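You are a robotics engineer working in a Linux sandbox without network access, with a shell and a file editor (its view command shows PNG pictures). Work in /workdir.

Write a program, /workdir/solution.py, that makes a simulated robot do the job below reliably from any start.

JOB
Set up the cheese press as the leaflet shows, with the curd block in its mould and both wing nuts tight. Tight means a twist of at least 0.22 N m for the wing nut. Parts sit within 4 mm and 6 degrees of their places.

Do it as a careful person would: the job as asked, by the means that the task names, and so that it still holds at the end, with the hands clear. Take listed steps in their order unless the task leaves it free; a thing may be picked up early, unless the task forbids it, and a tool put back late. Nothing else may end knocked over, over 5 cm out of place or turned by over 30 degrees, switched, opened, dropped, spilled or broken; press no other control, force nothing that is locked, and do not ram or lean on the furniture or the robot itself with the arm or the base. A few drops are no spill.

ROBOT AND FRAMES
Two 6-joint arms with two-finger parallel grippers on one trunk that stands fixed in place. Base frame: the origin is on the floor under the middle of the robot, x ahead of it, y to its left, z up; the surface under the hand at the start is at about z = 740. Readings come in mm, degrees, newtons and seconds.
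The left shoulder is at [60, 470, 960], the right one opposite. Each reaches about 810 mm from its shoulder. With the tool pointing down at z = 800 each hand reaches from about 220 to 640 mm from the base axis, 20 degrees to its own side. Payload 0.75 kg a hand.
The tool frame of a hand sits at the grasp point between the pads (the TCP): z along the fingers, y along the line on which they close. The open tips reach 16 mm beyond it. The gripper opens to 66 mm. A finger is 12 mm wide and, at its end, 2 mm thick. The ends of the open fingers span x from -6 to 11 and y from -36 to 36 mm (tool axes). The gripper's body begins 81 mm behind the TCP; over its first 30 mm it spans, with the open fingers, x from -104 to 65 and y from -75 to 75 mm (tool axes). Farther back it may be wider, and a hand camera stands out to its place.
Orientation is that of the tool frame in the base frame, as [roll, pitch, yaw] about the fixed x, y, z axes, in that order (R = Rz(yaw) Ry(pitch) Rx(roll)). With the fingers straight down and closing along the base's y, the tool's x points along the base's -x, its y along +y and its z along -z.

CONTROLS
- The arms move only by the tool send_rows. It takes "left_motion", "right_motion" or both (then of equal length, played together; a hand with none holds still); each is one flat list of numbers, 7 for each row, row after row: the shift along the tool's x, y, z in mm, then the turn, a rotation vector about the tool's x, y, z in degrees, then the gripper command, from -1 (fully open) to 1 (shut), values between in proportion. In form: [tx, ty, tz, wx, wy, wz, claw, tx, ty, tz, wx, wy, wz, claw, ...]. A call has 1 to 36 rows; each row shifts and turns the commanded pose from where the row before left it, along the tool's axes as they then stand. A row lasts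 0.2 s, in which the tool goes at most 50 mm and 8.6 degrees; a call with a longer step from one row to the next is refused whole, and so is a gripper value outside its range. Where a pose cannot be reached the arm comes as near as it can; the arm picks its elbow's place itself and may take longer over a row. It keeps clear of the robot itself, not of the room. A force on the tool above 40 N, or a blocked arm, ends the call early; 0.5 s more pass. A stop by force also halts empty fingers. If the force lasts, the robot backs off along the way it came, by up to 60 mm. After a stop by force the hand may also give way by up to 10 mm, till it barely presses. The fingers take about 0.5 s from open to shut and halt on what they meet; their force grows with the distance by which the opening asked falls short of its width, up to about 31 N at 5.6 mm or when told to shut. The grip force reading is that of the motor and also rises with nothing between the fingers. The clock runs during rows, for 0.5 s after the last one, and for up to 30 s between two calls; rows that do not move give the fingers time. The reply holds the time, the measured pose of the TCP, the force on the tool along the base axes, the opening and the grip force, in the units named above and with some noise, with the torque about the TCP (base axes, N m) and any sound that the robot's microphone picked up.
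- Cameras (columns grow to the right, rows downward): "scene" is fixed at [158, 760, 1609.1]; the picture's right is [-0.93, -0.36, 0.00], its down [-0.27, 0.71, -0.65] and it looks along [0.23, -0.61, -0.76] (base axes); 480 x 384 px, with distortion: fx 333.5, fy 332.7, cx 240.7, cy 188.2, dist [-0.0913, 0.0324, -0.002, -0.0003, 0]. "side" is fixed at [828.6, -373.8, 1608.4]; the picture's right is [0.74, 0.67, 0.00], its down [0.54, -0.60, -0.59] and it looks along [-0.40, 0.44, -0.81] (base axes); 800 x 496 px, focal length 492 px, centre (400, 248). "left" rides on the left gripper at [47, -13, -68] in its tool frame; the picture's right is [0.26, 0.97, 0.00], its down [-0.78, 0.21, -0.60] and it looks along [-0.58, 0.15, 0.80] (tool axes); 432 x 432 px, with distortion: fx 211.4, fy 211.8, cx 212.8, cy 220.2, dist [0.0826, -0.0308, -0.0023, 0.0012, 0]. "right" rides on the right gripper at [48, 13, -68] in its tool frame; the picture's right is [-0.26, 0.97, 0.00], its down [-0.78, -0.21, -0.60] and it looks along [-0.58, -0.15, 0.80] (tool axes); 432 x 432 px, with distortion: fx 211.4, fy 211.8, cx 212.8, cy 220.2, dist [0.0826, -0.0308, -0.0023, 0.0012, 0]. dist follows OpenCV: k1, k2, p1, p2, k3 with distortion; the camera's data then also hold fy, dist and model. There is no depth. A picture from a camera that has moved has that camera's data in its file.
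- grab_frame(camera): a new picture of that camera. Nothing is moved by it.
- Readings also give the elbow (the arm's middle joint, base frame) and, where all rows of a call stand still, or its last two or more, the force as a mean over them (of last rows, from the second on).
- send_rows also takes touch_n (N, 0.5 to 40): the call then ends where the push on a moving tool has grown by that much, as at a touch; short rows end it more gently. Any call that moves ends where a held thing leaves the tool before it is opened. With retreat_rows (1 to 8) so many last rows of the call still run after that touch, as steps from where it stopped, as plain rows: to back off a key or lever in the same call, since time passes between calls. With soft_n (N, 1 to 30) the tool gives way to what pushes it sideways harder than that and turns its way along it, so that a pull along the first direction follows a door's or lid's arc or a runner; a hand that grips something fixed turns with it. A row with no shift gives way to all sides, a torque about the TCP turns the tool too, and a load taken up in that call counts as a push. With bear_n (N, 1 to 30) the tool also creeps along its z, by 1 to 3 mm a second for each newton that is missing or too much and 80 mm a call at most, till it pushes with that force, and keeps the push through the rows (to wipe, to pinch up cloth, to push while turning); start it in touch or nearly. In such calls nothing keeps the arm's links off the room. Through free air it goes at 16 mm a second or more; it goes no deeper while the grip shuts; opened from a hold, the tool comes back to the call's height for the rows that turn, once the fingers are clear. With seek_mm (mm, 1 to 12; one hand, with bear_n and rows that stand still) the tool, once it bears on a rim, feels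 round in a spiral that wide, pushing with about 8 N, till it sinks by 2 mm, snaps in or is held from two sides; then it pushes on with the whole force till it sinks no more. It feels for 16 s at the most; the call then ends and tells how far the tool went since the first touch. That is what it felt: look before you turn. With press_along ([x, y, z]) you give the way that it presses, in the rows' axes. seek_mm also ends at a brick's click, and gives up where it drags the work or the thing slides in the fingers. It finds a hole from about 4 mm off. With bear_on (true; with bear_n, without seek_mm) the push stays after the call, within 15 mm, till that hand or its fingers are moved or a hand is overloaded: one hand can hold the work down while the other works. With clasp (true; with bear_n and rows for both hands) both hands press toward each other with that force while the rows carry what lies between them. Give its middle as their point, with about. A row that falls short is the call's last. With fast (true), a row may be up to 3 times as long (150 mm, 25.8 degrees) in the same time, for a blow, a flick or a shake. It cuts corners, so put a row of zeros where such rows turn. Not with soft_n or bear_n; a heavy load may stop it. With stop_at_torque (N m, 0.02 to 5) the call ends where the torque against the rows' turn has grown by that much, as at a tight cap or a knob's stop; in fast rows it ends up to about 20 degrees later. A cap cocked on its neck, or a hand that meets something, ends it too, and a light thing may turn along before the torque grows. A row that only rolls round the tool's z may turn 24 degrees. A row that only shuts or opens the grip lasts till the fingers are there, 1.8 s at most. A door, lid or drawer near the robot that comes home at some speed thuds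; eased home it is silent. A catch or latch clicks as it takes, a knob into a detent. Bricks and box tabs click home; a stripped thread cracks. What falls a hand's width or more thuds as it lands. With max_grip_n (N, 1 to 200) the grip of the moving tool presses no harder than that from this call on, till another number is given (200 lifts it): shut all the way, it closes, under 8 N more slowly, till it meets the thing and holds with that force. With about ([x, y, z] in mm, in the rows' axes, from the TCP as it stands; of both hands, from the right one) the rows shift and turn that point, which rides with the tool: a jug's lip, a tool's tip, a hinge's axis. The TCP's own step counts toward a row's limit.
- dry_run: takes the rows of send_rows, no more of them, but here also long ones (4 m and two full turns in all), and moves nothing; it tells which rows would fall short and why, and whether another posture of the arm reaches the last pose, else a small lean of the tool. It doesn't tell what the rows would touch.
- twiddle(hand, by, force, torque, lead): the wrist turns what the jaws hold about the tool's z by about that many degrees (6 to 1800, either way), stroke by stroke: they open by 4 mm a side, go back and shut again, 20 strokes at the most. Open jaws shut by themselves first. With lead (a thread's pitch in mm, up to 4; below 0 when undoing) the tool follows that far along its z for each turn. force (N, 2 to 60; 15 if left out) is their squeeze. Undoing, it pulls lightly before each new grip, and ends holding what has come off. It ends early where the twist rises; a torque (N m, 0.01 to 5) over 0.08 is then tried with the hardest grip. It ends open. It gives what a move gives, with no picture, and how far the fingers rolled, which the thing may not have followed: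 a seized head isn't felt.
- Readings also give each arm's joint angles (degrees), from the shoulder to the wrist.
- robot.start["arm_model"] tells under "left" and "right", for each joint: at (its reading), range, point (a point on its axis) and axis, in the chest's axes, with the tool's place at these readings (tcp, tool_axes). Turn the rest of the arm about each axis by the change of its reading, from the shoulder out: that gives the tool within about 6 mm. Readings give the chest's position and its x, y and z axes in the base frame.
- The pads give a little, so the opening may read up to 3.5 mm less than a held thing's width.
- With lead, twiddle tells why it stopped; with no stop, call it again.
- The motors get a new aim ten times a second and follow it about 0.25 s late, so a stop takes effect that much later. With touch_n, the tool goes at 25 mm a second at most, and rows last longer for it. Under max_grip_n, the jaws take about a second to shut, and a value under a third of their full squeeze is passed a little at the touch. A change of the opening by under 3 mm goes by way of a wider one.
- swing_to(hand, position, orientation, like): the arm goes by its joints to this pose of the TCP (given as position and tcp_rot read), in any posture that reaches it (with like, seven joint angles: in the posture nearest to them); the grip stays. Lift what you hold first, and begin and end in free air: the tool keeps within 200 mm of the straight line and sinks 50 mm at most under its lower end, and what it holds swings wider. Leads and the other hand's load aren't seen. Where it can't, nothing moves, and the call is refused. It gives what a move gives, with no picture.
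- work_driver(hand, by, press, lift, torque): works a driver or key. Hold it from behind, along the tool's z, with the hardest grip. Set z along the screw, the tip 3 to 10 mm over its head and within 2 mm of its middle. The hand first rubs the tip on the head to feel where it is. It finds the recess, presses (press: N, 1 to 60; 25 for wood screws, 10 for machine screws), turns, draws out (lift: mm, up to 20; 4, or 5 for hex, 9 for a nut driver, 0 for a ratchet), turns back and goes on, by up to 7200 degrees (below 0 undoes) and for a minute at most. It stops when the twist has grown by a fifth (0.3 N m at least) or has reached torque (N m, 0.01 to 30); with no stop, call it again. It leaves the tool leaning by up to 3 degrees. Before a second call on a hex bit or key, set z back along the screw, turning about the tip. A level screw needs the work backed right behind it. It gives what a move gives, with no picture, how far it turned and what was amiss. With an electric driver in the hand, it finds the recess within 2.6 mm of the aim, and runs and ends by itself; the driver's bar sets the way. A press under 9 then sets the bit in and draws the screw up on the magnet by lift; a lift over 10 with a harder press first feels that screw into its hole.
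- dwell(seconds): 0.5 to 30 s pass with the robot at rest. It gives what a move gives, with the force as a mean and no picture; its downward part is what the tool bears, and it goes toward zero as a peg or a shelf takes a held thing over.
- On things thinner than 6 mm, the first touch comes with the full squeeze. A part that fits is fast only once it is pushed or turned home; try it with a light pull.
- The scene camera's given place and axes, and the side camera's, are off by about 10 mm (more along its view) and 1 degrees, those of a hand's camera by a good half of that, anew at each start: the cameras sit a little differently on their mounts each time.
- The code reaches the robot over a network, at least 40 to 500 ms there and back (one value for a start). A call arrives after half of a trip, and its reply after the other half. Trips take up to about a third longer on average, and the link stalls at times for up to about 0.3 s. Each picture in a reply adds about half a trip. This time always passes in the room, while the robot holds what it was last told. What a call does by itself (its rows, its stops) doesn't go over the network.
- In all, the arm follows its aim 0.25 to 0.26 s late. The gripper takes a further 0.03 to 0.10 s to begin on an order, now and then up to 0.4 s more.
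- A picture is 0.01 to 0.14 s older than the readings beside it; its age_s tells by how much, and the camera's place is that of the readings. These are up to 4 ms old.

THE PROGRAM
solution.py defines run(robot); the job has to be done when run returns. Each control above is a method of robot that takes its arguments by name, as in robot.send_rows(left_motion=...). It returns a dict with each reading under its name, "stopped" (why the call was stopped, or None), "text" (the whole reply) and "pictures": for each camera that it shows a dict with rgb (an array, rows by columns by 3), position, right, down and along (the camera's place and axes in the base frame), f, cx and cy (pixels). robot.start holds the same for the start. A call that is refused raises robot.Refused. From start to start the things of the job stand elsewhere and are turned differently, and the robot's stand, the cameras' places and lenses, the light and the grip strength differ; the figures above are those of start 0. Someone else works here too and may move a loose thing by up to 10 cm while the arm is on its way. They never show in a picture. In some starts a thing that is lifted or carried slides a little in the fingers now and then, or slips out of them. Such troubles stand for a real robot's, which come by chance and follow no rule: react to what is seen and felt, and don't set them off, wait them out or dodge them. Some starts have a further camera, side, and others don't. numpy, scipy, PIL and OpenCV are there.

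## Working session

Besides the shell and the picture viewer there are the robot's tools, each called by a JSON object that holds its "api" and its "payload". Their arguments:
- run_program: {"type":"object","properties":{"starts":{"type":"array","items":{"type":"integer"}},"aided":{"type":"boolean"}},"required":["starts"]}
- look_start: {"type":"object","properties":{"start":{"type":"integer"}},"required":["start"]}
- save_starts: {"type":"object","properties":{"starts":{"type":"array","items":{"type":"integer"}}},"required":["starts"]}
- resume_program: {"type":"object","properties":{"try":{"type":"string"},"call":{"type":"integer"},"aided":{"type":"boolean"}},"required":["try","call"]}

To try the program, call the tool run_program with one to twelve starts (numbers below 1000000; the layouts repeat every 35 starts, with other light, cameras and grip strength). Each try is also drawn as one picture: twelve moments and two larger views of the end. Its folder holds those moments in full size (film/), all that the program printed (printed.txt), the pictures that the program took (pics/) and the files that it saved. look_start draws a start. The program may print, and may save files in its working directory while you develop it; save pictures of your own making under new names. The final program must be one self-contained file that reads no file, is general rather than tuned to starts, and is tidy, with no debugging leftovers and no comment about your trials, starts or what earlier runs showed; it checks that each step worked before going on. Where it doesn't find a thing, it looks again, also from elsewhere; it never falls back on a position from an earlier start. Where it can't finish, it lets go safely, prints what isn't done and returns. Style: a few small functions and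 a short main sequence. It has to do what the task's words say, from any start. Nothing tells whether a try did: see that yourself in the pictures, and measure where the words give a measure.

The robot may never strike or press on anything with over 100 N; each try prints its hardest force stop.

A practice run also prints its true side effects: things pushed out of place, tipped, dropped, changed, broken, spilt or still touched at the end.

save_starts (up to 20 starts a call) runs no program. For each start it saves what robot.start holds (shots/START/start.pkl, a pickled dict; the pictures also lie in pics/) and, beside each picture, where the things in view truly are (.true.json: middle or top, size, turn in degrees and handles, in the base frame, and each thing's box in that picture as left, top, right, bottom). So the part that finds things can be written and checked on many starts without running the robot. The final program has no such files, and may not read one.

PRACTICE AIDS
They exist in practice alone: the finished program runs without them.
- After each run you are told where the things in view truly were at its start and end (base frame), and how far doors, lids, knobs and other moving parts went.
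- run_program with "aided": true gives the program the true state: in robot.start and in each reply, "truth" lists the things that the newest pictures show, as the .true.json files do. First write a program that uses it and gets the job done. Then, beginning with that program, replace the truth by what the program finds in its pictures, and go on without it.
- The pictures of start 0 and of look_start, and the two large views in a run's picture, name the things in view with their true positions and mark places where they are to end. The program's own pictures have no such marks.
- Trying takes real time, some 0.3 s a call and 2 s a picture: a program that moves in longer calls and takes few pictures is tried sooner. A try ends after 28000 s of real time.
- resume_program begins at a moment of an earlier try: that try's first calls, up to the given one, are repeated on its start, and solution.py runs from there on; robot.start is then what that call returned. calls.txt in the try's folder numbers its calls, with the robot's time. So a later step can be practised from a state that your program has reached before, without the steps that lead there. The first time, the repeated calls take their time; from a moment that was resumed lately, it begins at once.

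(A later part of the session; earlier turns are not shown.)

{"api": "run_program", "payload": {"starts": [1,2,3,5,10,11], "aided": true}}

```text
start 1: the program ran to its end; ended at 1142 s after 779 calls; force stops 0; side effects: none; picture: runs/023_start1/film.png
truly, at the start (base frame, mm): press base middle [516.0, 17.0, 827.0], turned 63.0 degrees; drain grid middle [602.0, 253.0, 746.0], turned 87.0 degrees; cheese mould middle [338.0, 112.0, 765.0], turned 94.0 degrees; curd block middle [474.0, 330.0, 769.0], turned -45.0 degrees; press block middle [348.0, -283.0, 760.0], turned 33.0 degrees; cross bar middle [537.0, -326.0, 749.0], turned 80.0 degrees; spacer sleeve middle [390.0, -416.0, 750.0], turned 94.0 degrees; spacer sleeve middle [670.0, -278.0, 750.0], turned -102.0 degrees; wing nut middle [283.0, -3.0, 752.0], turned 107.0 degrees; wing nut middle [315.0, -151.0, 752.0], turned 104.0 degrees; curd board middle [525.0, 400.0, 746.0], turned -85.0 degrees; leaflet middle [766.0, 69.0, 873.0], turned -87.0 degrees
truly, at the end (base frame, mm): press base middle [329.0, -53.0, 827.0], turned 124.0 degrees; drain grid middle [329.0, -53.0, 781.0], turned 124.0 degrees; cheese mould middle [329.0, -52.0, 812.0], turned -56.0 degrees; curd block middle [329.0, -52.0, 807.0], turned -55.0 degrees; press block middle [330.0, -52.0, 847.0], turned 123.0 degrees; cross bar middle [329.0, -53.0, 876.0], turned 124.0 degrees; spacer sleeve middle [378.0, -126.0, 895.0], turned -141.0 degrees; spacer sleeve middle [279.0, 19.0, 895.0], turned -69.0 degrees; wing nut middle [279.0, 19.0, 917.0], turned 131.0 degrees; wing nut middle [379.0, -126.0, 917.0], turned -164.0 degrees; curd board middle [525.0, 400.0, 746.0], turned -85.0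 degrees
Trying again: the mould is not where it was.
Trying again: the part has left the fingers.
Trying again: the sleeve is not where it was.
Trying again: the sleeve is not where it was.
The press is set up.

start 2: the program ran to its end; ended at 1544 s after 966 calls; force stops 0; side effects: none; picture: runs/023_start2/film.png
truly, at the start (base frame, mm): press base middle [480.0, 20.0, 827.0], turned -90.0 degrees; drain grid middle [553.0, 245.0, 746.0], turned -71.0 degrees; cheese mould middle [440.0, 251.0, 765.0], turned -78.0 degrees; curd block middle [333.0, 207.0, 760.0], turned -42.0 degrees; press block middle [354.0, -337.0, 760.0], turned -14.0 degrees; cross bar middle [340.0, -181.0, 749.0], turned 23.0 degrees; spacer sleeve middle [634.0, -334.0, 750.0], turned -97.0 degrees; spacer sleeve middle [330.0, -70.0, 750.0], turned 72.0 degrees; wing nut middle [609.0, 53.0, 752.0], turned -171.0 degrees; wing nut middle [515.0, -265.0, 752.0], turned -113.0 degrees; curd board middle [470.0, 370.0, 746.0], turned -90.0 degrees
truly, at the end (base frame, mm): press base middle [327.0, -52.0, 827.0], turned -55.0 degrees; drain grid middle [345.0, -79.0, 796.0], turned -56.0 degrees; cheese mould middle [324.0, -46.0, 817.0], turned 125.0 degrees; curd block middle [324.0, -42.0, 831.0], turned -55.0 degrees; press block middle [341.0, -276.0, 760.0], turned -146.0 degrees; cross bar middle [379.0, -460.0, 749.0], turned 2.0 degrees; spacer sleeve middle [634.0, -334.0, 750.0], turned -97.0 degrees; spacer sleeve middle [267.0, -221.0, 750.0], turned 114.0 degrees; wing nut middle [609.0, 53.0, 752.0], turned -171.0 degrees; wing nut middle [515.0, -265.0, 752.0], turned -113.0 degrees; curd board middle [470.0, 370.0, 746.0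], turned -90.0 degrees
Trying again: the mould has shifted in the fingers.
Trying again: the mould is not where it was.
Trying again: the mould has shifted in the fingers.
Trying again: the mould has shifted in the fingers.
Trying again: the mould has shifted in the fingers.
Trying again: the mould has shifted in the fingers.
Trying again: the mould is too far for this grip.
Trying again: the mould cannot reach its seat in this grip.
Trying again: the arm was held up.
Trying again: the arm was held up.
Trying again: the arm was held up.
Trying again: the arm was held up.
Trying again: the arm was held up.
Trying again: the arm was held up.
Trying again: the arm was held up.
Trying again: the arm was held up.
Trying again: the arm was held up.
Trying again: the arm was held up.
Trying again: the arm was held up.
Trying again: the arm was held up.
Trying again: the arm was held up.
Trying again: the arm was held up.
Trying again: the arm was held up.
Trying again: the arm was held up.
Gave up: it went wrong too often. Not done: fit the block, fit the bar, fit the right sleeve, fit the left sleeve, screw on the right nut, screw on the left nut, tighten the right nut, tighten the left nut, check the right nut, check the left nut.

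start 3: the program ran to its end; ended at 1194 s after 801 calls; force stops 0; side effects: none; picture: runs/023_start3/film.png
truly, at the start (base frame, mm): press base middle [537.0, 21.0, 827.0], turned 97.0 degrees; drain grid middle [303.0, 96.0, 746.0], turned 120.0 degrees; cheese mould middle [472.0, 255.0, 765.0], turned 68.0 degrees; curd block middle [571.0, 462.0, 766.0], turned 162.0 degrees; press block middle [412.0, -317.0, 760.0], turned -6.0 degrees; cross bar middle [542.0, -196.0, 749.0], turned 172.0 degrees; spacer sleeve middle [285.0, -221.0, 750.0], turned -63.0 degrees; spacer sleeve middle [593.0, -279.0, 750.0], turned -113.0 degrees; wing nut middle [384.0, -26.0, 752.0], turned 124.0 degrees; wing nut middle [283.0, -139.0, 752.0], turned 137.0 degrees; curd board middle [512.0, 383.0, 746.0], turned -83.0 degrees
truly, at the end (base frame, mm): press base middle [336.0, -45.0, 827.0], turned 128.0 degrees; drain grid middle [335.0, -45.0, 781.0], turned -52.0 degrees; cheese mould middle [336.0, -45.0, 812.0], turned -52.0 degrees; curd block middle [340.0, -45.0, 807.0], turned -52.0 degrees; press block middle [336.0, -43.0, 847.0], turned -52.0 degrees; cross bar middle [336.0, -45.0, 876.0], turned 128.0 degrees; spacer sleeve middle [390.0, -115.0, 895.0], turned -29.0 degrees; spacer sleeve middle [281.0, 24.0, 895.0], turned -46.0 degrees; wing nut middle [281.0, 24.0, 917.0], turned -6.0 degrees; wing nut middle [390.0, -114.0, 917.0], turned -170.0 degrees; curd board middle [512.0, 383.0, 746.0], turned -83.0 degrees
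Trying again: the nut was not caught.
The press is set up.

start 5: the program ran to its end; ended at 711 s after 425 calls; force stops 0; side effects: none; picture: runs/023_start5/film.png
truly, at the start (base frame, mm): press base middle [321.0, 78.0, 827.0], turned -11.0 degrees; drain grid middle [524.0, 239.0, 746.0], turned 78.0 degrees; cheese mould middle [393.0, 336.0, 765.0], turned -63.0 degrees; curd block middle [588.0, 407.0, 772.0], turned 105.0 degrees; press block middle [377.0, -127.0, 760.0], turned -92.0 degrees; cross bar middle [406.0, -370.0, 749.0], turned 8.0 degrees; spacer sleeve middle [510.0, 41.0, 750.0], turned 100.0 degrees; spacer sleeve middle [458.0, -227.0, 750.0], turned 140.0 degrees; wing nut middle [522.0, 87.0, 752.0], turned -177.0 degrees; wing nut middle [460.0, -119.0, 752.0], turned 152.0 degrees; curd board middle [552.0, 429.0, 746.0], turned -58.0 degrees
truly, at the end (base frame, mm): press base middle [341.0, -44.0, 827.0], turned -52.0 degrees; drain grid middle [361.0, -68.0, 796.0], turned -52.0 degrees; cheese mould middle [345.0, -35.0, 837.0], turned 128.0 degrees; curd block middle [339.0, -32.0, 810.0], turned -52.0 degrees; press block middle [509.0, -458.0, 760.0], turned -179.0 degrees; cross bar middle [406.0, -370.0, 749.0], turned 8.0 degrees; spacer sleeve middle [418.0, 201.0, 750.0], turned -25.0 degrees; spacer sleeve middle [458.0, -227.0, 750.0], turned 140.0 degrees; wing nut middle [332.0, 234.0, 752.0], turned 128.0 degrees; wing nut middle [360.0, -281.0, 752.0], turned 32.0 degrees; curd board middle [552.0, 429.0, 746.0], turned -58.0 degrees
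Trying again: the mould has shifted in the fingers.
Trying again: the curd was not caught.
Trying again: the curd is not where it was.
Trying again: the curd is not where it was.
Trying again: the curd is not where it was.
Trying again: the curd is not where it was.
Trying again: the curd is not where it was.
Trying again: the curd is not where it was.
Trying again: the curd is not where it was.
Gave up: the curd is out of reach. Not done: fit the curd, fit the block, fit the bar, fit the right sleeve, fit the left sleeve, screw on the right nut, screw on the left nut, tighten the right nut, tighten the left nut, check the right nut, check the left nut.

start 10: the program ran to its end; ended at 157 s after 109 calls; force stops 0; side effects: none; picture: runs/023_start10/film.png
truly, at the start (base frame, mm): press base middle [397.0, 43.0, 827.0], turned 70.0 degrees; drain grid middle [605.0, 319.0, 746.0], turned -166.0 degrees; cheese mould middle [423.0, 265.0, 765.0], turned 14.0 degrees; curd block middle [477.0, 406.0, 772.0], turned 62.0 degrees; press block middle [332.0, -240.0, 760.0], turned -119.0 degrees; cross bar middle [611.0, 55.0, 749.0], turned 56.0 degrees; spacer sleeve middle [510.0, -225.0, 750.0], turned 157.0 degrees; spacer sleeve middle [659.0, -129.0, 750.0], turned 92.0 degrees; wing nut middle [561.0, -308.0, 752.0], turned 179.0 degrees; wing nut middle [455.0, -211.0, 752.0], turned 40.0 degrees; curd board middle [426.0, 428.0, 746.0], turned -84.0 degrees
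truly, at the end (base frame, mm): press base middle [397.0, 43.0, 827.0], turned 70.0 degrees; drain grid middle [605.0, 319.0, 746.0], turned -166.0 degrees; cheese mould middle [423.0, 265.0, 765.0], turned 14.0 degrees; curd block middle [477.0, 406.0, 772.0], turned 62.0 degrees; press block middle [332.0, -240.0, 760.0], turned -119.0 degrees; cross bar middle [611.0, 55.0, 749.0], turned 56.0 degrees; spacer sleeve middle [510.0, -225.0, 750.0], turned 157.0 degrees; spacer sleeve middle [659.0, -129.0, 750.0], turned 92.0 degrees; wing nut middle [561.0, -308.0, 752.0], turned 179.0 degrees; wing nut middle [455.0, -211.0, 752.0], turned 40.0 degrees; curd board middle [426.0, 428.0, 746.0], turned -84.0 degrees
Gave up: the sleeve cannot be found. Not done: find the parts, uncover the grid, place the base, fit the grid, fit the mould, fit the curd, fit the block, fit the bar, fit the right sleeve, fit the left sleeve, screw on the right nut, screw on the left nut, tighten the right nut, tighten the left nut, check the right nut, check the left nut.

start 11: the program ran to its end; ended at 1193 s after 755 calls; force stops 0; side effects: none; picture: runs/023_start11/film.png
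truly, at the start (base frame, mm): press base middle [460.0, -61.0, 827.0], turned -155.0 degrees; drain grid middle [533.0, 165.0, 746.0], turned -60.0 degrees; cheese mould middle [386.0, 116.0, 765.0], turned 179.0 degrees; curd block middle [344.0, 339.0, 770.0], turned 120.0 degrees; press block middle [351.0, -347.0, 760.0], turned 81.0 degrees; cross bar middle [532.0, -322.0, 749.0], turned -91.0 degrees; spacer sleeve middle [331.0, -492.0, 750.0], turned -103.0 degrees; spacer sleeve middle [467.0, -431.0, 750.0], turned -116.0 degrees; wing nut middle [448.0, -368.0, 752.0], turned 33.0 degrees; wing nut middle [593.0, -357.0, 752.0], turned 37.0 degrees; curd board middle [364.0, 276.0, 746.0], turned -104.0 degrees
truly, at the end (base frame, mm): press base middle [336.0, -48.0, 827.0], turned 128.0 degrees; drain grid middle [336.0, -48.0, 781.0], turned -52.0 degrees; cheese mould middle [336.0, -48.0, 812.0], turned 128.0 degrees; curd block middle [336.0, -44.0, 807.0], turned -52.0 degrees; press block middle [337.0, -47.0, 847.0], turned 128.0 degrees; cross bar middle [336.0, -49.0, 876.0], turned -52.0 degrees; spacer sleeve middle [282.0, 21.0, 895.0], turned -41.0 degrees; spacer sleeve middle [390.0, -119.0, 895.0], turned -108.0 degrees; wing nut middle [390.0, -118.0, 917.0], turned 168.0 degrees; wing nut middle [282.0, 21.0, 917.0], turned 109.0 degrees; curd board middle [364.0, 276.0, 746.0], turned -104.0 degrees
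Trying again: the fingers do not get round the mould.
The press is set up.
```

```bash
cd /workdir; awk '/persist run_down -1/{p=1} p' runs/023_start3/trace.txt | grep -v -e straddle -e "  start " | cut -c1-110 | sed 's/  */ /g; s/\[[0-9. -]*\] F/F/' | awk '/tight j6/ && /M0.0|M-0.0/ {next} 1' | head -150; grep -h -e TRUTH -e SOUND runs/023_start*/trace.txt | cut -c1-600
```

```text
 481 persist run_down -1 1900
 481 pick nut(450,-218,740|24 t0) R0 c0.3 ->(396,-111,904|-172 t1)
 483 see nut [0.5 -0.6 -0.4 -0.3 0.1 -0.2] q0.64 sh1.00
 494 sunk F [-2.6 -1.5 1.3]
 502 trimmed [1.3 1.7 -0.0]
 504 insert
 507 held [-0.6 -0.4 1.6 -0.3 2.5 -4.2] w 16.7 q0.67
 507 see base [-0.2 3.4 2.1 -0.4 0.1 -0.1] q0.38 sh0.39
 509 held [-0.8 -0.1 0.7 -0.4 1.1 -0.1] w 16.7 q0.72
 509 see base [-0.5 -0.3 -0.4 -0.2 0.1 -0.1] q0.36 sh0.40
 512 sunk F [1.5 -0.2 1.4]
 519 trimmed [-0.6 0.1 -2.7]
 519 start_thread
 522 sunk F [-3.0 -2.6 17.0]
 525 move j6 165.9 F[1.2 -0.3 -10.5] M-0.03 lag -0.9 w16.4
 526 move j6 165.9 F[-1.4 -2.8 -12.2] M-0.04 lag -1.0 w16.4
 527 move j6 165.7 F[-2.1 -3.2 10.9] M0.00 lag -0.4 w16.4
 532 NUT nut [0.6 0.6 -1.2 -0.1 -0.0 -5.8] q0.69 sh1.00
 535 sunk F [1.3 0.9 1.7]
 538 roll 430 j6 164.6 F[-1.0 -0.2 2.2] M0.05 lag 0.0 w25.8
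 542 roll 610 j6 164.6 F[-1.6 -1.6 -0.5] M0.04 lag -0.1 w26.0
 546 roll 789 j6 164.0 F[1.1 2.6 0.4] M0.03 lag 0.4 w25.9
 550 roll 970 j6 164.5 F[-0.1 1.4 -1.0] M0.09 lag 0.1 w26.2
 554 roll 1150 j6 164.5 F[1.3 1.1 0.9] M0.02 lag 0.1 w26.2
 558 roll 1330 j6 164.3 F[-1.4 -1.6 -0.5] M0.02 lag -0.1 w26.0
 562 roll 1510 j6 164.4 F[1.0 1.5 1.1] M0.05 lag 0.1 w26.0
 566 roll 1689 j6 164.0 F[0.7 1.7 1.9] M0.03 lag 0.1 w26.1
 571 roll 1870 j6 164.7 F[0.8 1.8 -0.3] M0.05 lag -0.3 w26.0
 576 roll 2050 j6 164.3 F[1.0 0.4 -0.3] M0.03 lag -0.1 w26.2
 577 persist run_down 1
 577 pick nut(353,321,740|-27 t1) L0 c0.3 ->(283,24,906|68 t1)
 580 see nut [0.0 0.1 -0.0 -0.0 0.2 -0.2] q0.60 sh1.00
 585 sunk F [-1.0 -0.5 1.4]
 588 insert
 590 held [-1.1 -0.3 0.3 0.2 -0.1 -5.2] w 16.9 q0.48
 590 see base [-0.2 -1.3 -1.7 -0.1 -0.1 -0.4] q0.57 sh0.27
 592 held [-0.4 0.4 0.3 0.2 -0.3 -1.9] w 16.9 q0.71
 592 see base [0.1 0.0 -0.4 0.0 0.0 0.0] q0.63 sh0.21
 595 sunk F [1.0 0.0 0.7]
 602 trimmed [-0.6 0.3 -3.2]
 602 start_thread
 604 sunk F [-1.8 6.3 15.9]
 607 move j6 163.0 F[-0.3 2.5 -12.5] M-0.04 lag 0.1 w15.9
 608 move j6 162.7 F[0.4 2.2 -15.0] M0.01 lag 0.4 w15.9
 609 move j6 162.5 F[-0.1 3.1 11.2] M0.06 lag 0.5 w15.9
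 614 NUT nut [-0.4 -1.0 -0.3 0.0 -0.1 -14.7] q0.80 sh1.00
 618 sunk F [-0.4 0.6 1.0]
 621 roll 413 j6 164.9 F[-0.9 3.1 -0.8] M0.02 lag 0.6 w25.8
 625 roll 592 j6 164.7 F[0.0 -0.6 0.2] M0.03 lag 0.5 w25.9
 629 roll 772 j6 164.5 F[0.4 0.2 1.6] M0.06 lag 0.7 w25.9
 633 roll 952 j6 164.4 F[-0.5 -0.4 0.5] M0.06 lag 0.8 w26.1
 637 roll 1132 j6 164.6 F[0.5 -1.5 1.1] M0.11 lag 0.8 w26.0
 641 roll 1312 j6 164.3 F[-1.3 3.2 0.5] M0.02 lag 0.8 w26.5
 645 roll 1492 j6 164.8 F[0.9 -2.1 1.5] M0.04 lag 0.6 w26.0
 649 roll 1671 j6 164.2 F[0.3 0.2 -1.3] M0.10 lag 0.8 w26.2
 654 roll 1852 j6 164.9 F[-0.4 0.4 0.6] M0.03 lag 0.3 w26.2
 659 roll 2031 j6 164.4 F[-0.7 1.8 0.2] M0.08 lag 0.5 w26.0
 664 roll 2210 j6 163.2 F[-0.4 -0.6 -0.4] M0.17 lag 1.3 w26.5
 668 STOP left stopped in row 13 (left hand): the torque grew by the amount asked; the commanded pose is now
 668 roll 2210 j6 -16.7 F[-0.4 1.1 -1.4] M-0.01 lag 0.0 w25.7
 669 persist tighten -1
 669 tighten
 673 NUT nut [-0.9 -0.8 2.9 -0.0 0.1 -4.3] q0.81 sh1.00
 676 sunk F [0.3 0.5 1.8]
 680 STOP right stopped in row 19 (right hand): the torque grew by the amount asked; the commanded pose is 
 680 roll 2086 j6 25.9 F[-2.1 -1.7 -0.5] M0.01 lag 0.0 w26.0
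 692 tight j6 30.7 F[3.1 1.6 -1.4] M0.20 lag 1.9 w26.6
 693 tight j6 34.0 F[3.3 3.0 0.4] M0.16 lag 1.5 w26.6
 694 tight j6 36.7 F[2.0 3.0 -1.2] M0.23 lag 1.8 w26.8
 695 tight j6 39.9 F[3.0 4.1 0.2] M0.22 lag 1.6 w26.8
 696 tight j6 42.7 F[2.4 3.4 -2.4] M0.23 lag 1.8 w26.9
 697 tight j6 45.6 F[1.4 2.4 -4.5] M0.27 lag 1.9 w26.9
 698 tight j6 48.4 F[2.9 3.4 -4.0] M0.23 lag 2.0 w26.7
 699 tight j6 51.5 F[2.1 2.2 -3.8] M0.26 lag 2.0 w26.7
 700 tight j6 54.3 F[1.8 3.3 -4.1] M0.28 lag 2.1 w26.7
 701 tight j6 57.2 F[2.6 3.5 -4.6] M0.25 lag 2.2 w26.8
 702 tight j6 60.2 F[1.9 2.9 -4.5] M0.27 lag 2.2 w26.8
 703 tight j6 63.2 F[4.6 4.5 1.0] M0.30 lag 2.3 w27.1
 704 tight j6 66.1 F[2.4 3.9 -4.5] M0.28 lag 2.2 w27.1
 705 tight j6 69.0 F[4.9 6.0 -1.7] M0.26 lag 2.4 w27.1
 706 tight j6 71.8 F[2.9 5.7 -2.6] M0.29 lag 2.6 w27.0
 707 tight j6 74.8 F[4.7 6.0 -2.0] M0.32 lag 2.6 w27.0
 708 tight j6 77.9 F[5.0 6.0 -3.5] M0.32 lag 2.5 w27.0
 709 tight j6 81.0 F[3.9 5.5 -2.4] M0.33 lag 2.4 w27.1
 710 tight j6 83.6 F[5.3 6.0 -2.9] M0.37 lag 2.8 w27.1
 710 roll 2145 j6 83.6 F[5.3 6.0 -2.9] M0.37 lag 2.8 w27.1
 713 persist tighten 1
 713 tighten
 718 NUT nut [-0.8 0.0 0.3 0.0 -0.0 -8.5] q0.78 sh0.98
 721 sunk F [0.2 0.5 0.6]
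 731 tight j6 -11.9 F[-3.0 7.3 2.3] M0.15 lag 1.0 w26.0
 732 tight j6 -10.4 F[-5.6 9.0 0.6] M0.35 lag 2.5 w26.5
 733 tight j6 -9.2 F[-5.3 7.3 1.9] M0.68 lag 4.3 w27.3
 733 roll 2210 j6 -9.2 F[-5.3 7.3 1.9] M0.68 lag 4.3 w27.3
 734 STOP left stopped in row 2 (left hand): the held thing left the tool; the commanded pose is now the me
 736 persist tighten -1
 736 tighten
 741 NUT nut [0.9 -0.5 -1.4 -0.0 0.1 -1.4] q0.77 sh0.94
 744 sunk F [0.6 0.6 0.7]
 753 tight j6 -93.2 F[-4.6 -6.7 0.0] M0.36 lag 2.8 w27.0
 753 roll 2146 j6 -93.2 F[-4.6 -6.7 0.0] M0.36 lag 2.8 w27.0
 754 STOP right stopped in row 2 (right hand): the held thing left the tool; the commanded pose is now the 
 756 persist tighten 1
 756 tighten
 761 NUT nut [0.1 -0.0 -0.1 0.0 -0.0 -0.6] q0.75 sh0.98
 763 sunk F [0.8 -1.1 1.1]
 772 tight j6 -9.5 F[-4.9 7.9 0.2] M0.59 lag 3.7 w27.0
 772 roll 2210 j6 -9.5 F[-4.9 7.9 0.2] M0.59 lag 3.7 w27.0
 776 TRUTH [(' base', [336.0, -45.0, 827.0], 128.0, 0), (' grid', [335.0, -45.0, 781.0], -52.0, 0), ('mould',
 779 NUT nut [0.2 -0.2 -0.2 0.0 -0.0 -0.3] q0.76 sh0.97
 782 sunk F [0.6 -1.3 1.3]
 788 over j6 -25.1 F[-1.4 4.7 -1.3] M0.00 lag -0.2 w25.9
 789 over j6 -22.1 F[-1.2 2.2 0.5] M0.03 lag -0.2 w25.9
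 790 over j6 -18.9 F[-0.7 1.7 0.5] M0.00 lag -0.5 w25.9
 791 over j6 -15.9 F[-1.1 1.3 0.1] M0.00 lag -0.5 w25.9
 792 over j6 -12.9 F[-2.0 3.5 0.2] M0.03 lag -0.5 w25.9
 793 over j6 -10.3 F[0.8 1.0 1.2] M0.04 lag -0.1 w26.2
 794 over j6 -8.3 F[-1.1 3.3 0.2] M0.22 lag 0.9 w26.3
 795 over j6 -7.4 F[-0.5 0.2 1.1] M0.54 lag 2.9 w26.5
 796 over j6 -6.2 F[-1.1 0.7 0.0] M0.81 lag 4.7 w26.6
 796 p_width: 66.0
right_grasp_force: 0.0
right_joint angles: [-2.1, -30.6, 0.0, 126.0, -2.5, 83.6, -5.0]
right_elbow: [-42.5, -465.9, 1245.3]
left joints allow a turn about the tool's z of: [170.0, -170.0]
chest position: [0.1, -0.1, 960.0]
chest axes: [[1.0, 0.0, 0.0], [0.0, 1.0, 0.0], [0.0, 0.0, 1.0]]
 799 withdraw
 801 cpu 85
 755  TRUTH [(' base', [329.0, -53.0, 827.0], 124.0, 0), (' grid', [329.0, -53.0, 781.0], 124.0, 0), ('mould', [329.0, -52.0, 812.0], -56.0, 0), ('block', [329.0, -53.0, 807.0], -55.0, 0), ('block', [330.0, -52.0, 847.0], 123.0, 0), ('s bar', [329.0, -53.0, 876.0], 124.0, 0), ('leeve', [378.0, -126.0, 895.0], -141.0, 0), ('leeve', [279.0, 19.0, 895.0], -69.0, 0), ('g nut', [279.0, 19.0, 917.0], 132.0, 0), ('g nut', [379.0, -126.0, 917.0], -164.0, 0)]
 730  TRUTH [(' base', [336.0, -48.0, 827.0], 128.0, 0), (' grid', [336.0, -48.0, 781.0], -52.0, 0), ('mould', [336.0, -48.0, 812.0], 128.0, 0), ('block', [336.0, -44.0, 807.0], -52.0, 0), ('block', [337.0, -47.0, 847.0], 128.0, 0), ('s bar', [336.0, -49.0, 876.0], -52.0, 0), ('leeve', [282.0, 21.0, 895.0], -41.0, 0), ('leeve', [390.0, -119.0, 895.0], -108.0, 0), ('g nut', [390.0, -118.0, 917.0], 168.0, 0), ('g nut', [282.0, 21.0, 917.0], 111.0, 0)]
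 776  TRUTH [(' base', [336.0, -45.0, 827.0], 128.0, 0), (' grid', [335.0, -45.0, 781.0], -52.0, 0), ('mould', [336.0, -45.0, 812.0], -52.0, 0), ('block', [340.0, -45.0, 807.0], -52.0, 0), ('block', [336.0, -43.0, 847.0], -52.0, 0), ('s bar', [336.0, -45.0, 876.0], 128.0, 0), ('leeve', [390.0, -115.0, 895.0], -29.0, 0), ('leeve', [281.0, 24.0, 895.0], -46.0, 0), ('g nut', [281.0, 24.0, 917.0], -5.0, 0), ('g nut', [390.0, -114.0, 917.0], -170.0, 0)]
```

```bash
cd /workdir; for s in 1 11; do echo == $s; awk '/persist run_down -1/{p=1} p' runs/023_start$s/trace.txt | grep -e "roll [12][0-9][0-9][0-9]" -e "tight j6" -e persist -e over -e STOP -e move | cut -c1-110 | sed 's/  */ /g; s/\[[0-9. -]*\] F/F/' | awk '/(tight|over) j6/ && /M0.0|M-0.0/ {next} /roll 1[0-7]/ {next} 1' | sed 's/ tight j6//; s/stopped in row.*hand)//; s/; the comm.*//' | cut -c1-60 | paste - - ; done
```

```text
== 1
 478 persist run_down -1 1900	 500 move j6 165.9 F[-1.5 -0.7 -12.0] M-0.01 lag -0.9 w15.5
 501 move j6 165.7 F[-1.5 -1.4 -13.0] M-0.02 lag -0.7 w15.5	 502 move j6 165.6 F[-2.2 -4.1 11.2] M-0.08 lag -0.7 w15.5
 547 roll 1890 j6 164.6 F[1.4 0.8 1.3] M0.04 lag -0.2 w26.4	 552 roll 2070 j6 164.4 F[-1.0 0.4 0.4] M0.02 lag -0.1 w26.5
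 553 persist run_down 1	 576 move j6 165.0 F[-3.0 -7.1 -12.9] M-0.01 lag -0.5 w15.9
 577 move j6 164.9 F[-3.5 -8.5 -14.1] M-0.01 lag -0.4 w15.9	 578 move j6 164.9 F[-3.6 -10.9 -15.3] M0.02 lag -0.4 w15.9
 579 move j6 165.0 F[-1.1 0.0 9.6] M-0.01 lag -0.5 w15.9	 624 roll 1874 j6 164.6 F[0.4 2.6 1.7] M0.06 lag -0.1 w26.0
 629 roll 2054 j6 164.6 F[-1.1 -1.0 -0.7] M0.03 lag -0.3 w26	 634 STOP right : the torque grew by the amount asked
 634 roll 2221 j6 152.6 F[-0.3 -0.3 0.2] M0.01 lag 0.0 w25.5	 635 persist tighten -1
 650 STOP right : the torque grew by the amount asked	 650 roll 2088 j6 6.4 F[-0.2 -1.5 -2.1] M0.08 lag 0.0 w25.6
 662 13.3 F[0.2 2.3 3.5] M0.16 lag 1.3 w26.3	 663 16.3 F[1.9 2.1 3.2] M0.15 lag 1.2 w26.4
 664 19.4 F[2.6 2.0 4.1] M0.14 lag 1.1 w26.5	 665 22.1 F[1.6 2.1 5.8] M0.18 lag 1.4 w26.5
 666 25.3 F[1.5 2.3 5.6] M0.11 lag 1.2 w26.5	 667 30.0 F[4.8 7.5 0.4] M0.17 lag 1.5 w26.6
 668 33.1 F[6.4 6.2 -1.4] M0.19 lag 1.3 w26.6	 669 36.0 F[2.5 4.8 -2.2] M0.18 lag 1.4 w26.6
 670 39.0 F[3.2 4.5 -0.3] M0.19 lag 1.4 w26.7	 671 41.9 F[2.7 3.7 -4.0] M0.20 lag 1.4 w26.7
 672 44.8 F[2.6 3.0 -3.6] M0.25 lag 1.5 w26.7	 673 47.5 F[4.3 3.3 -4.9] M0.25 lag 1.8 w26.5
 674 50.8 F[3.1 2.8 -3.3] M0.25 lag 1.5 w26.5	 675 53.5 F[2.3 3.4 -2.7] M0.26 lag 1.8 w26.5
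 676 56.6 F[3.1 3.1 -1.9] M0.29 lag 1.7 w26.6	 677 59.2 F[4.0 3.2 -6.7] M0.27 lag 2.1 w26.6
 678 62.3 F[2.9 3.1 -3.5] M0.27 lag 2.0 w26.6	 679 65.3 F[4.2 5.1 0.8] M0.25 lag 2.0 w26.9
 680 68.0 F[3.4 2.4 -3.6] M0.32 lag 2.3 w26.9	 681 71.1 F[6.5 6.6 -2.4] M0.33 lag 2.2 w27.5
 682 73.8 F[5.3 5.0 -1.3] M0.33 lag 2.5 w27.5	 683 76.9 F[3.5 4.3 -1.2] M0.37 lag 2.4 w27.5
 683 roll 2158 j6 76.9 F[3.5 4.3 -1.2] M0.37 lag 2.4 w27.5	 684 STOP right : the held thing left the tool
 686 persist tighten 1	 707 -13.4 F[1.7 1.6 7.5] M0.36 lag 2.3 w27.5
 707 roll 2226 j6 -13.4 F[1.7 1.6 7.5] M0.36 lag 2.3 w27.5	 708 STOP right : the held thing left the tool
 710 persist tighten -1	 728 -104.4 F[-1.0 -2.6 2.3] M0.14 lag 0.8 w26.3
 729 -103.1 F[-1.4 -3.7 0.5] M0.37 lag 2.5 w26.6	 729 roll 2158 j6 -103.1 F[-1.4 -3.7 0.5] M0.37 lag 2.5 w26.
 730 STOP right : the held thing left the tool	 732 persist tighten 1
 750 -18.2 F[0.5 -1.5 1.4] M0.28 lag 2.0 w26.5	 751 -16.7 F[0.1 0.0 0.3] M0.58 lag 3.6 w26.7
 751 roll 2228 j6 -16.7 F[0.1 0.0 0.3] M0.58 lag 3.6 w26.7	 752 STOP right : the held thing left the tool
 771 over j6 -21.9 F[-1.8 -4.7 2.9] M0.14 lag 0.9 w26.4	 772 over j6 -19.5 F[-1.9 -4.0 8.0] M0.23 lag 1.6 w26.5
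 773 over j6 -18.4 F[-4.1 -10.2 3.5] M0.54 lag 3.4 w26.7	 774 over j6 -17.4 F[-3.3 -8.0 2.3] M0.83 lag 5.4 w26.7
== 11
 434 persist run_down -1 1900	 463 move j6 165.9 F[0.5 -0.6 -7.9] M0.00 lag -0.4 w16.7
 464 move j6 166.0 F[1.2 2.2 10.5] M-0.03 lag -0.5 w16.7	 509 roll 1852 j6 164.7 F[0.9 0.7 0.1] M0.02 lag 0.2 w26.1
 514 roll 2032 j6 164.9 F[0.3 0.8 -0.4] M0.01 lag 0.2 w26.2	 515 persist run_down 1
 541 move j6 165.1 F[-2.5 0.6 -7.3] M0.00 lag -0.3 w17.0	 542 move j6 165.1 F[-2.2 -0.2 8.8] M-0.02 lag -0.3 w17.0
 591 roll 1866 j6 164.5 F[0.1 3.1 0.3] M-0.02 lag -0.1 w25.9	 596 roll 2046 j6 164.6 F[0.2 -1.8 0.6] M0.05 lag -0.2 w26.0
 601 roll 2225 j6 163.9 F[-2.2 -4.7 0.4] M0.10 lag 0.5 w26.3	 605 STOP right : the torque grew by the amount asked
 605 roll 2237 j6 -4.5 F[-0.1 1.6 1.4] M-0.01 lag 0.0 w26.2	 606 persist tighten -1
 620 STOP right : the torque grew by the amount asked	 620 roll 2065 j6 22.9 F[-2.4 -2.7 -0.6] M0.01 lag 0.0 w25.9
 632 29.8 F[-1.4 1.0 -2.7] M0.19 lag 1.4 w25.9	 633 32.9 F[-0.9 0.5 -1.1] M0.16 lag 1.2 w26.1
 634 35.7 F[0.0 1.4 -1.5] M0.17 lag 1.4 w26.1	 635 38.5 F[1.7 4.1 -0.5] M0.14 lag 1.6 w26.1
 636 41.4 F[1.6 4.0 -1.1] M0.18 lag 1.7 w26.2	 637 44.4 F[2.4 3.8 0.5] M0.22 lag 1.6 w26.2
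 638 47.3 F[1.2 3.6 0.0] M0.20 lag 1.7 w26.2	 639 50.2 F[2.1 3.8 0.6] M0.25 lag 1.8 w26.2
 640 53.5 F[1.6 3.6 -0.9] M0.21 lag 1.5 w26.3	 641 56.1 F[2.0 4.4 -1.0] M0.20 lag 1.9 w26.3
 642 59.2 F[3.8 6.0 0.5] M0.22 lag 1.8 w26.6	 643 62.3 F[3.1 5.0 -1.8] M0.22 lag 1.7 w26.6
 644 65.4 F[1.4 3.4 -5.3] M0.21 lag 1.6 w26.6	 645 68.4 F[1.1 3.3 -3.3] M0.24 lag 1.6 w26.7
 646 71.1 F[2.4 2.7 -4.8] M0.26 lag 1.8 w26.9	 647 73.9 F[0.5 2.7 -6.5] M0.28 lag 2.0 w26.9
 648 76.8 F[1.0 4.0 -3.0] M0.26 lag 2.2 w27.0	 649 79.8 F[-0.1 3.6 -6.5] M0.29 lag 2.2 w27.0
 650 82.7 F[-0.9 3.0 -6.9] M0.29 lag 2.3 w27.0	 651 85.9 F[0.8 3.4 -4.7] M0.33 lag 2.1 w27.0
 652 88.6 F[0.8 3.0 -4.6] M0.33 lag 2.4 w27.0	 653 91.3 F[1.1 4.1 -2.5] M0.35 lag 2.7 w27.1
 654 94.5 F[1.8 3.4 -2.9] M0.33 lag 2.5 w27.1	 655 97.2 F[0.6 2.9 -3.9] M0.34 lag 2.8 w27.1
 656 100.4 F[2.9 5.2 -3.4] M0.35 lag 2.5 w27.2	 657 103.5 F[0.9 3.2 -4.2] M0.37 lag 2.5 w27.2
 657 roll 2145 j6 103.5 F[0.9 3.2 -4.2] M0.37 lag 2.5 w27.2	 660 persist tighten 1
 676 -6.7 F[-2.5 -7.2 2.9] M0.10 lag 0.9 w26.0	 678 0.6 F[-4.9 -12.6 -0.5] M0.56 lag 3.6 w26.6
 678 roll 2237 j6 0.6 F[-4.9 -12.6 -0.5] M0.56 lag 3.6 w26.6	 681 persist tighten -1
 701 -76.1 F[-3.4 -5.4 -1.6] M0.41 lag 3.0 w26.6	 701 roll 2145 j6 -76.1 F[-3.4 -5.4 -1.6] M0.41 lag 3.0 w26.
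 704 persist tighten 1	 726 1.1 F[1.6 2.3 7.5] M0.39 lag 2.7 w26.5
 726 roll 2237 j6 1.1 F[1.6 2.3 7.5] M0.39 lag 2.7 w26.5	 746 over j6 -1.7 F[-2.6 -2.8 1.3] M0.10 lag 0.7 w26.1
 747 over j6 1.0 F[-1.7 -1.8 2.4] M0.13 lag 1.0 w26.2	 748 over j6 2.1 F[-0.9 -1.2 1.1] M0.43 lag 2.8 w26.6
 749 over j6 3.0 F[3.4 7.0 8.7] M0.73 lag 4.9 w26.7	 750 over j6 5.0 F[3.6 7.9 9.2] M0.88 lag 5.8 w27.1
```

```bash
cd /workdir; ls; wc -l src/*
```

```text
dev
pics
runs
shots
solution.py
src
start0
view
   75 src/a_geometry.py
  115 src/b_shapes.py
  204 src/c_view.py
  204 src/d_arm.py
  116 src/e_scene.py
  182 src/f_plan.py
  447 src/g_work.py
 1343 total
```

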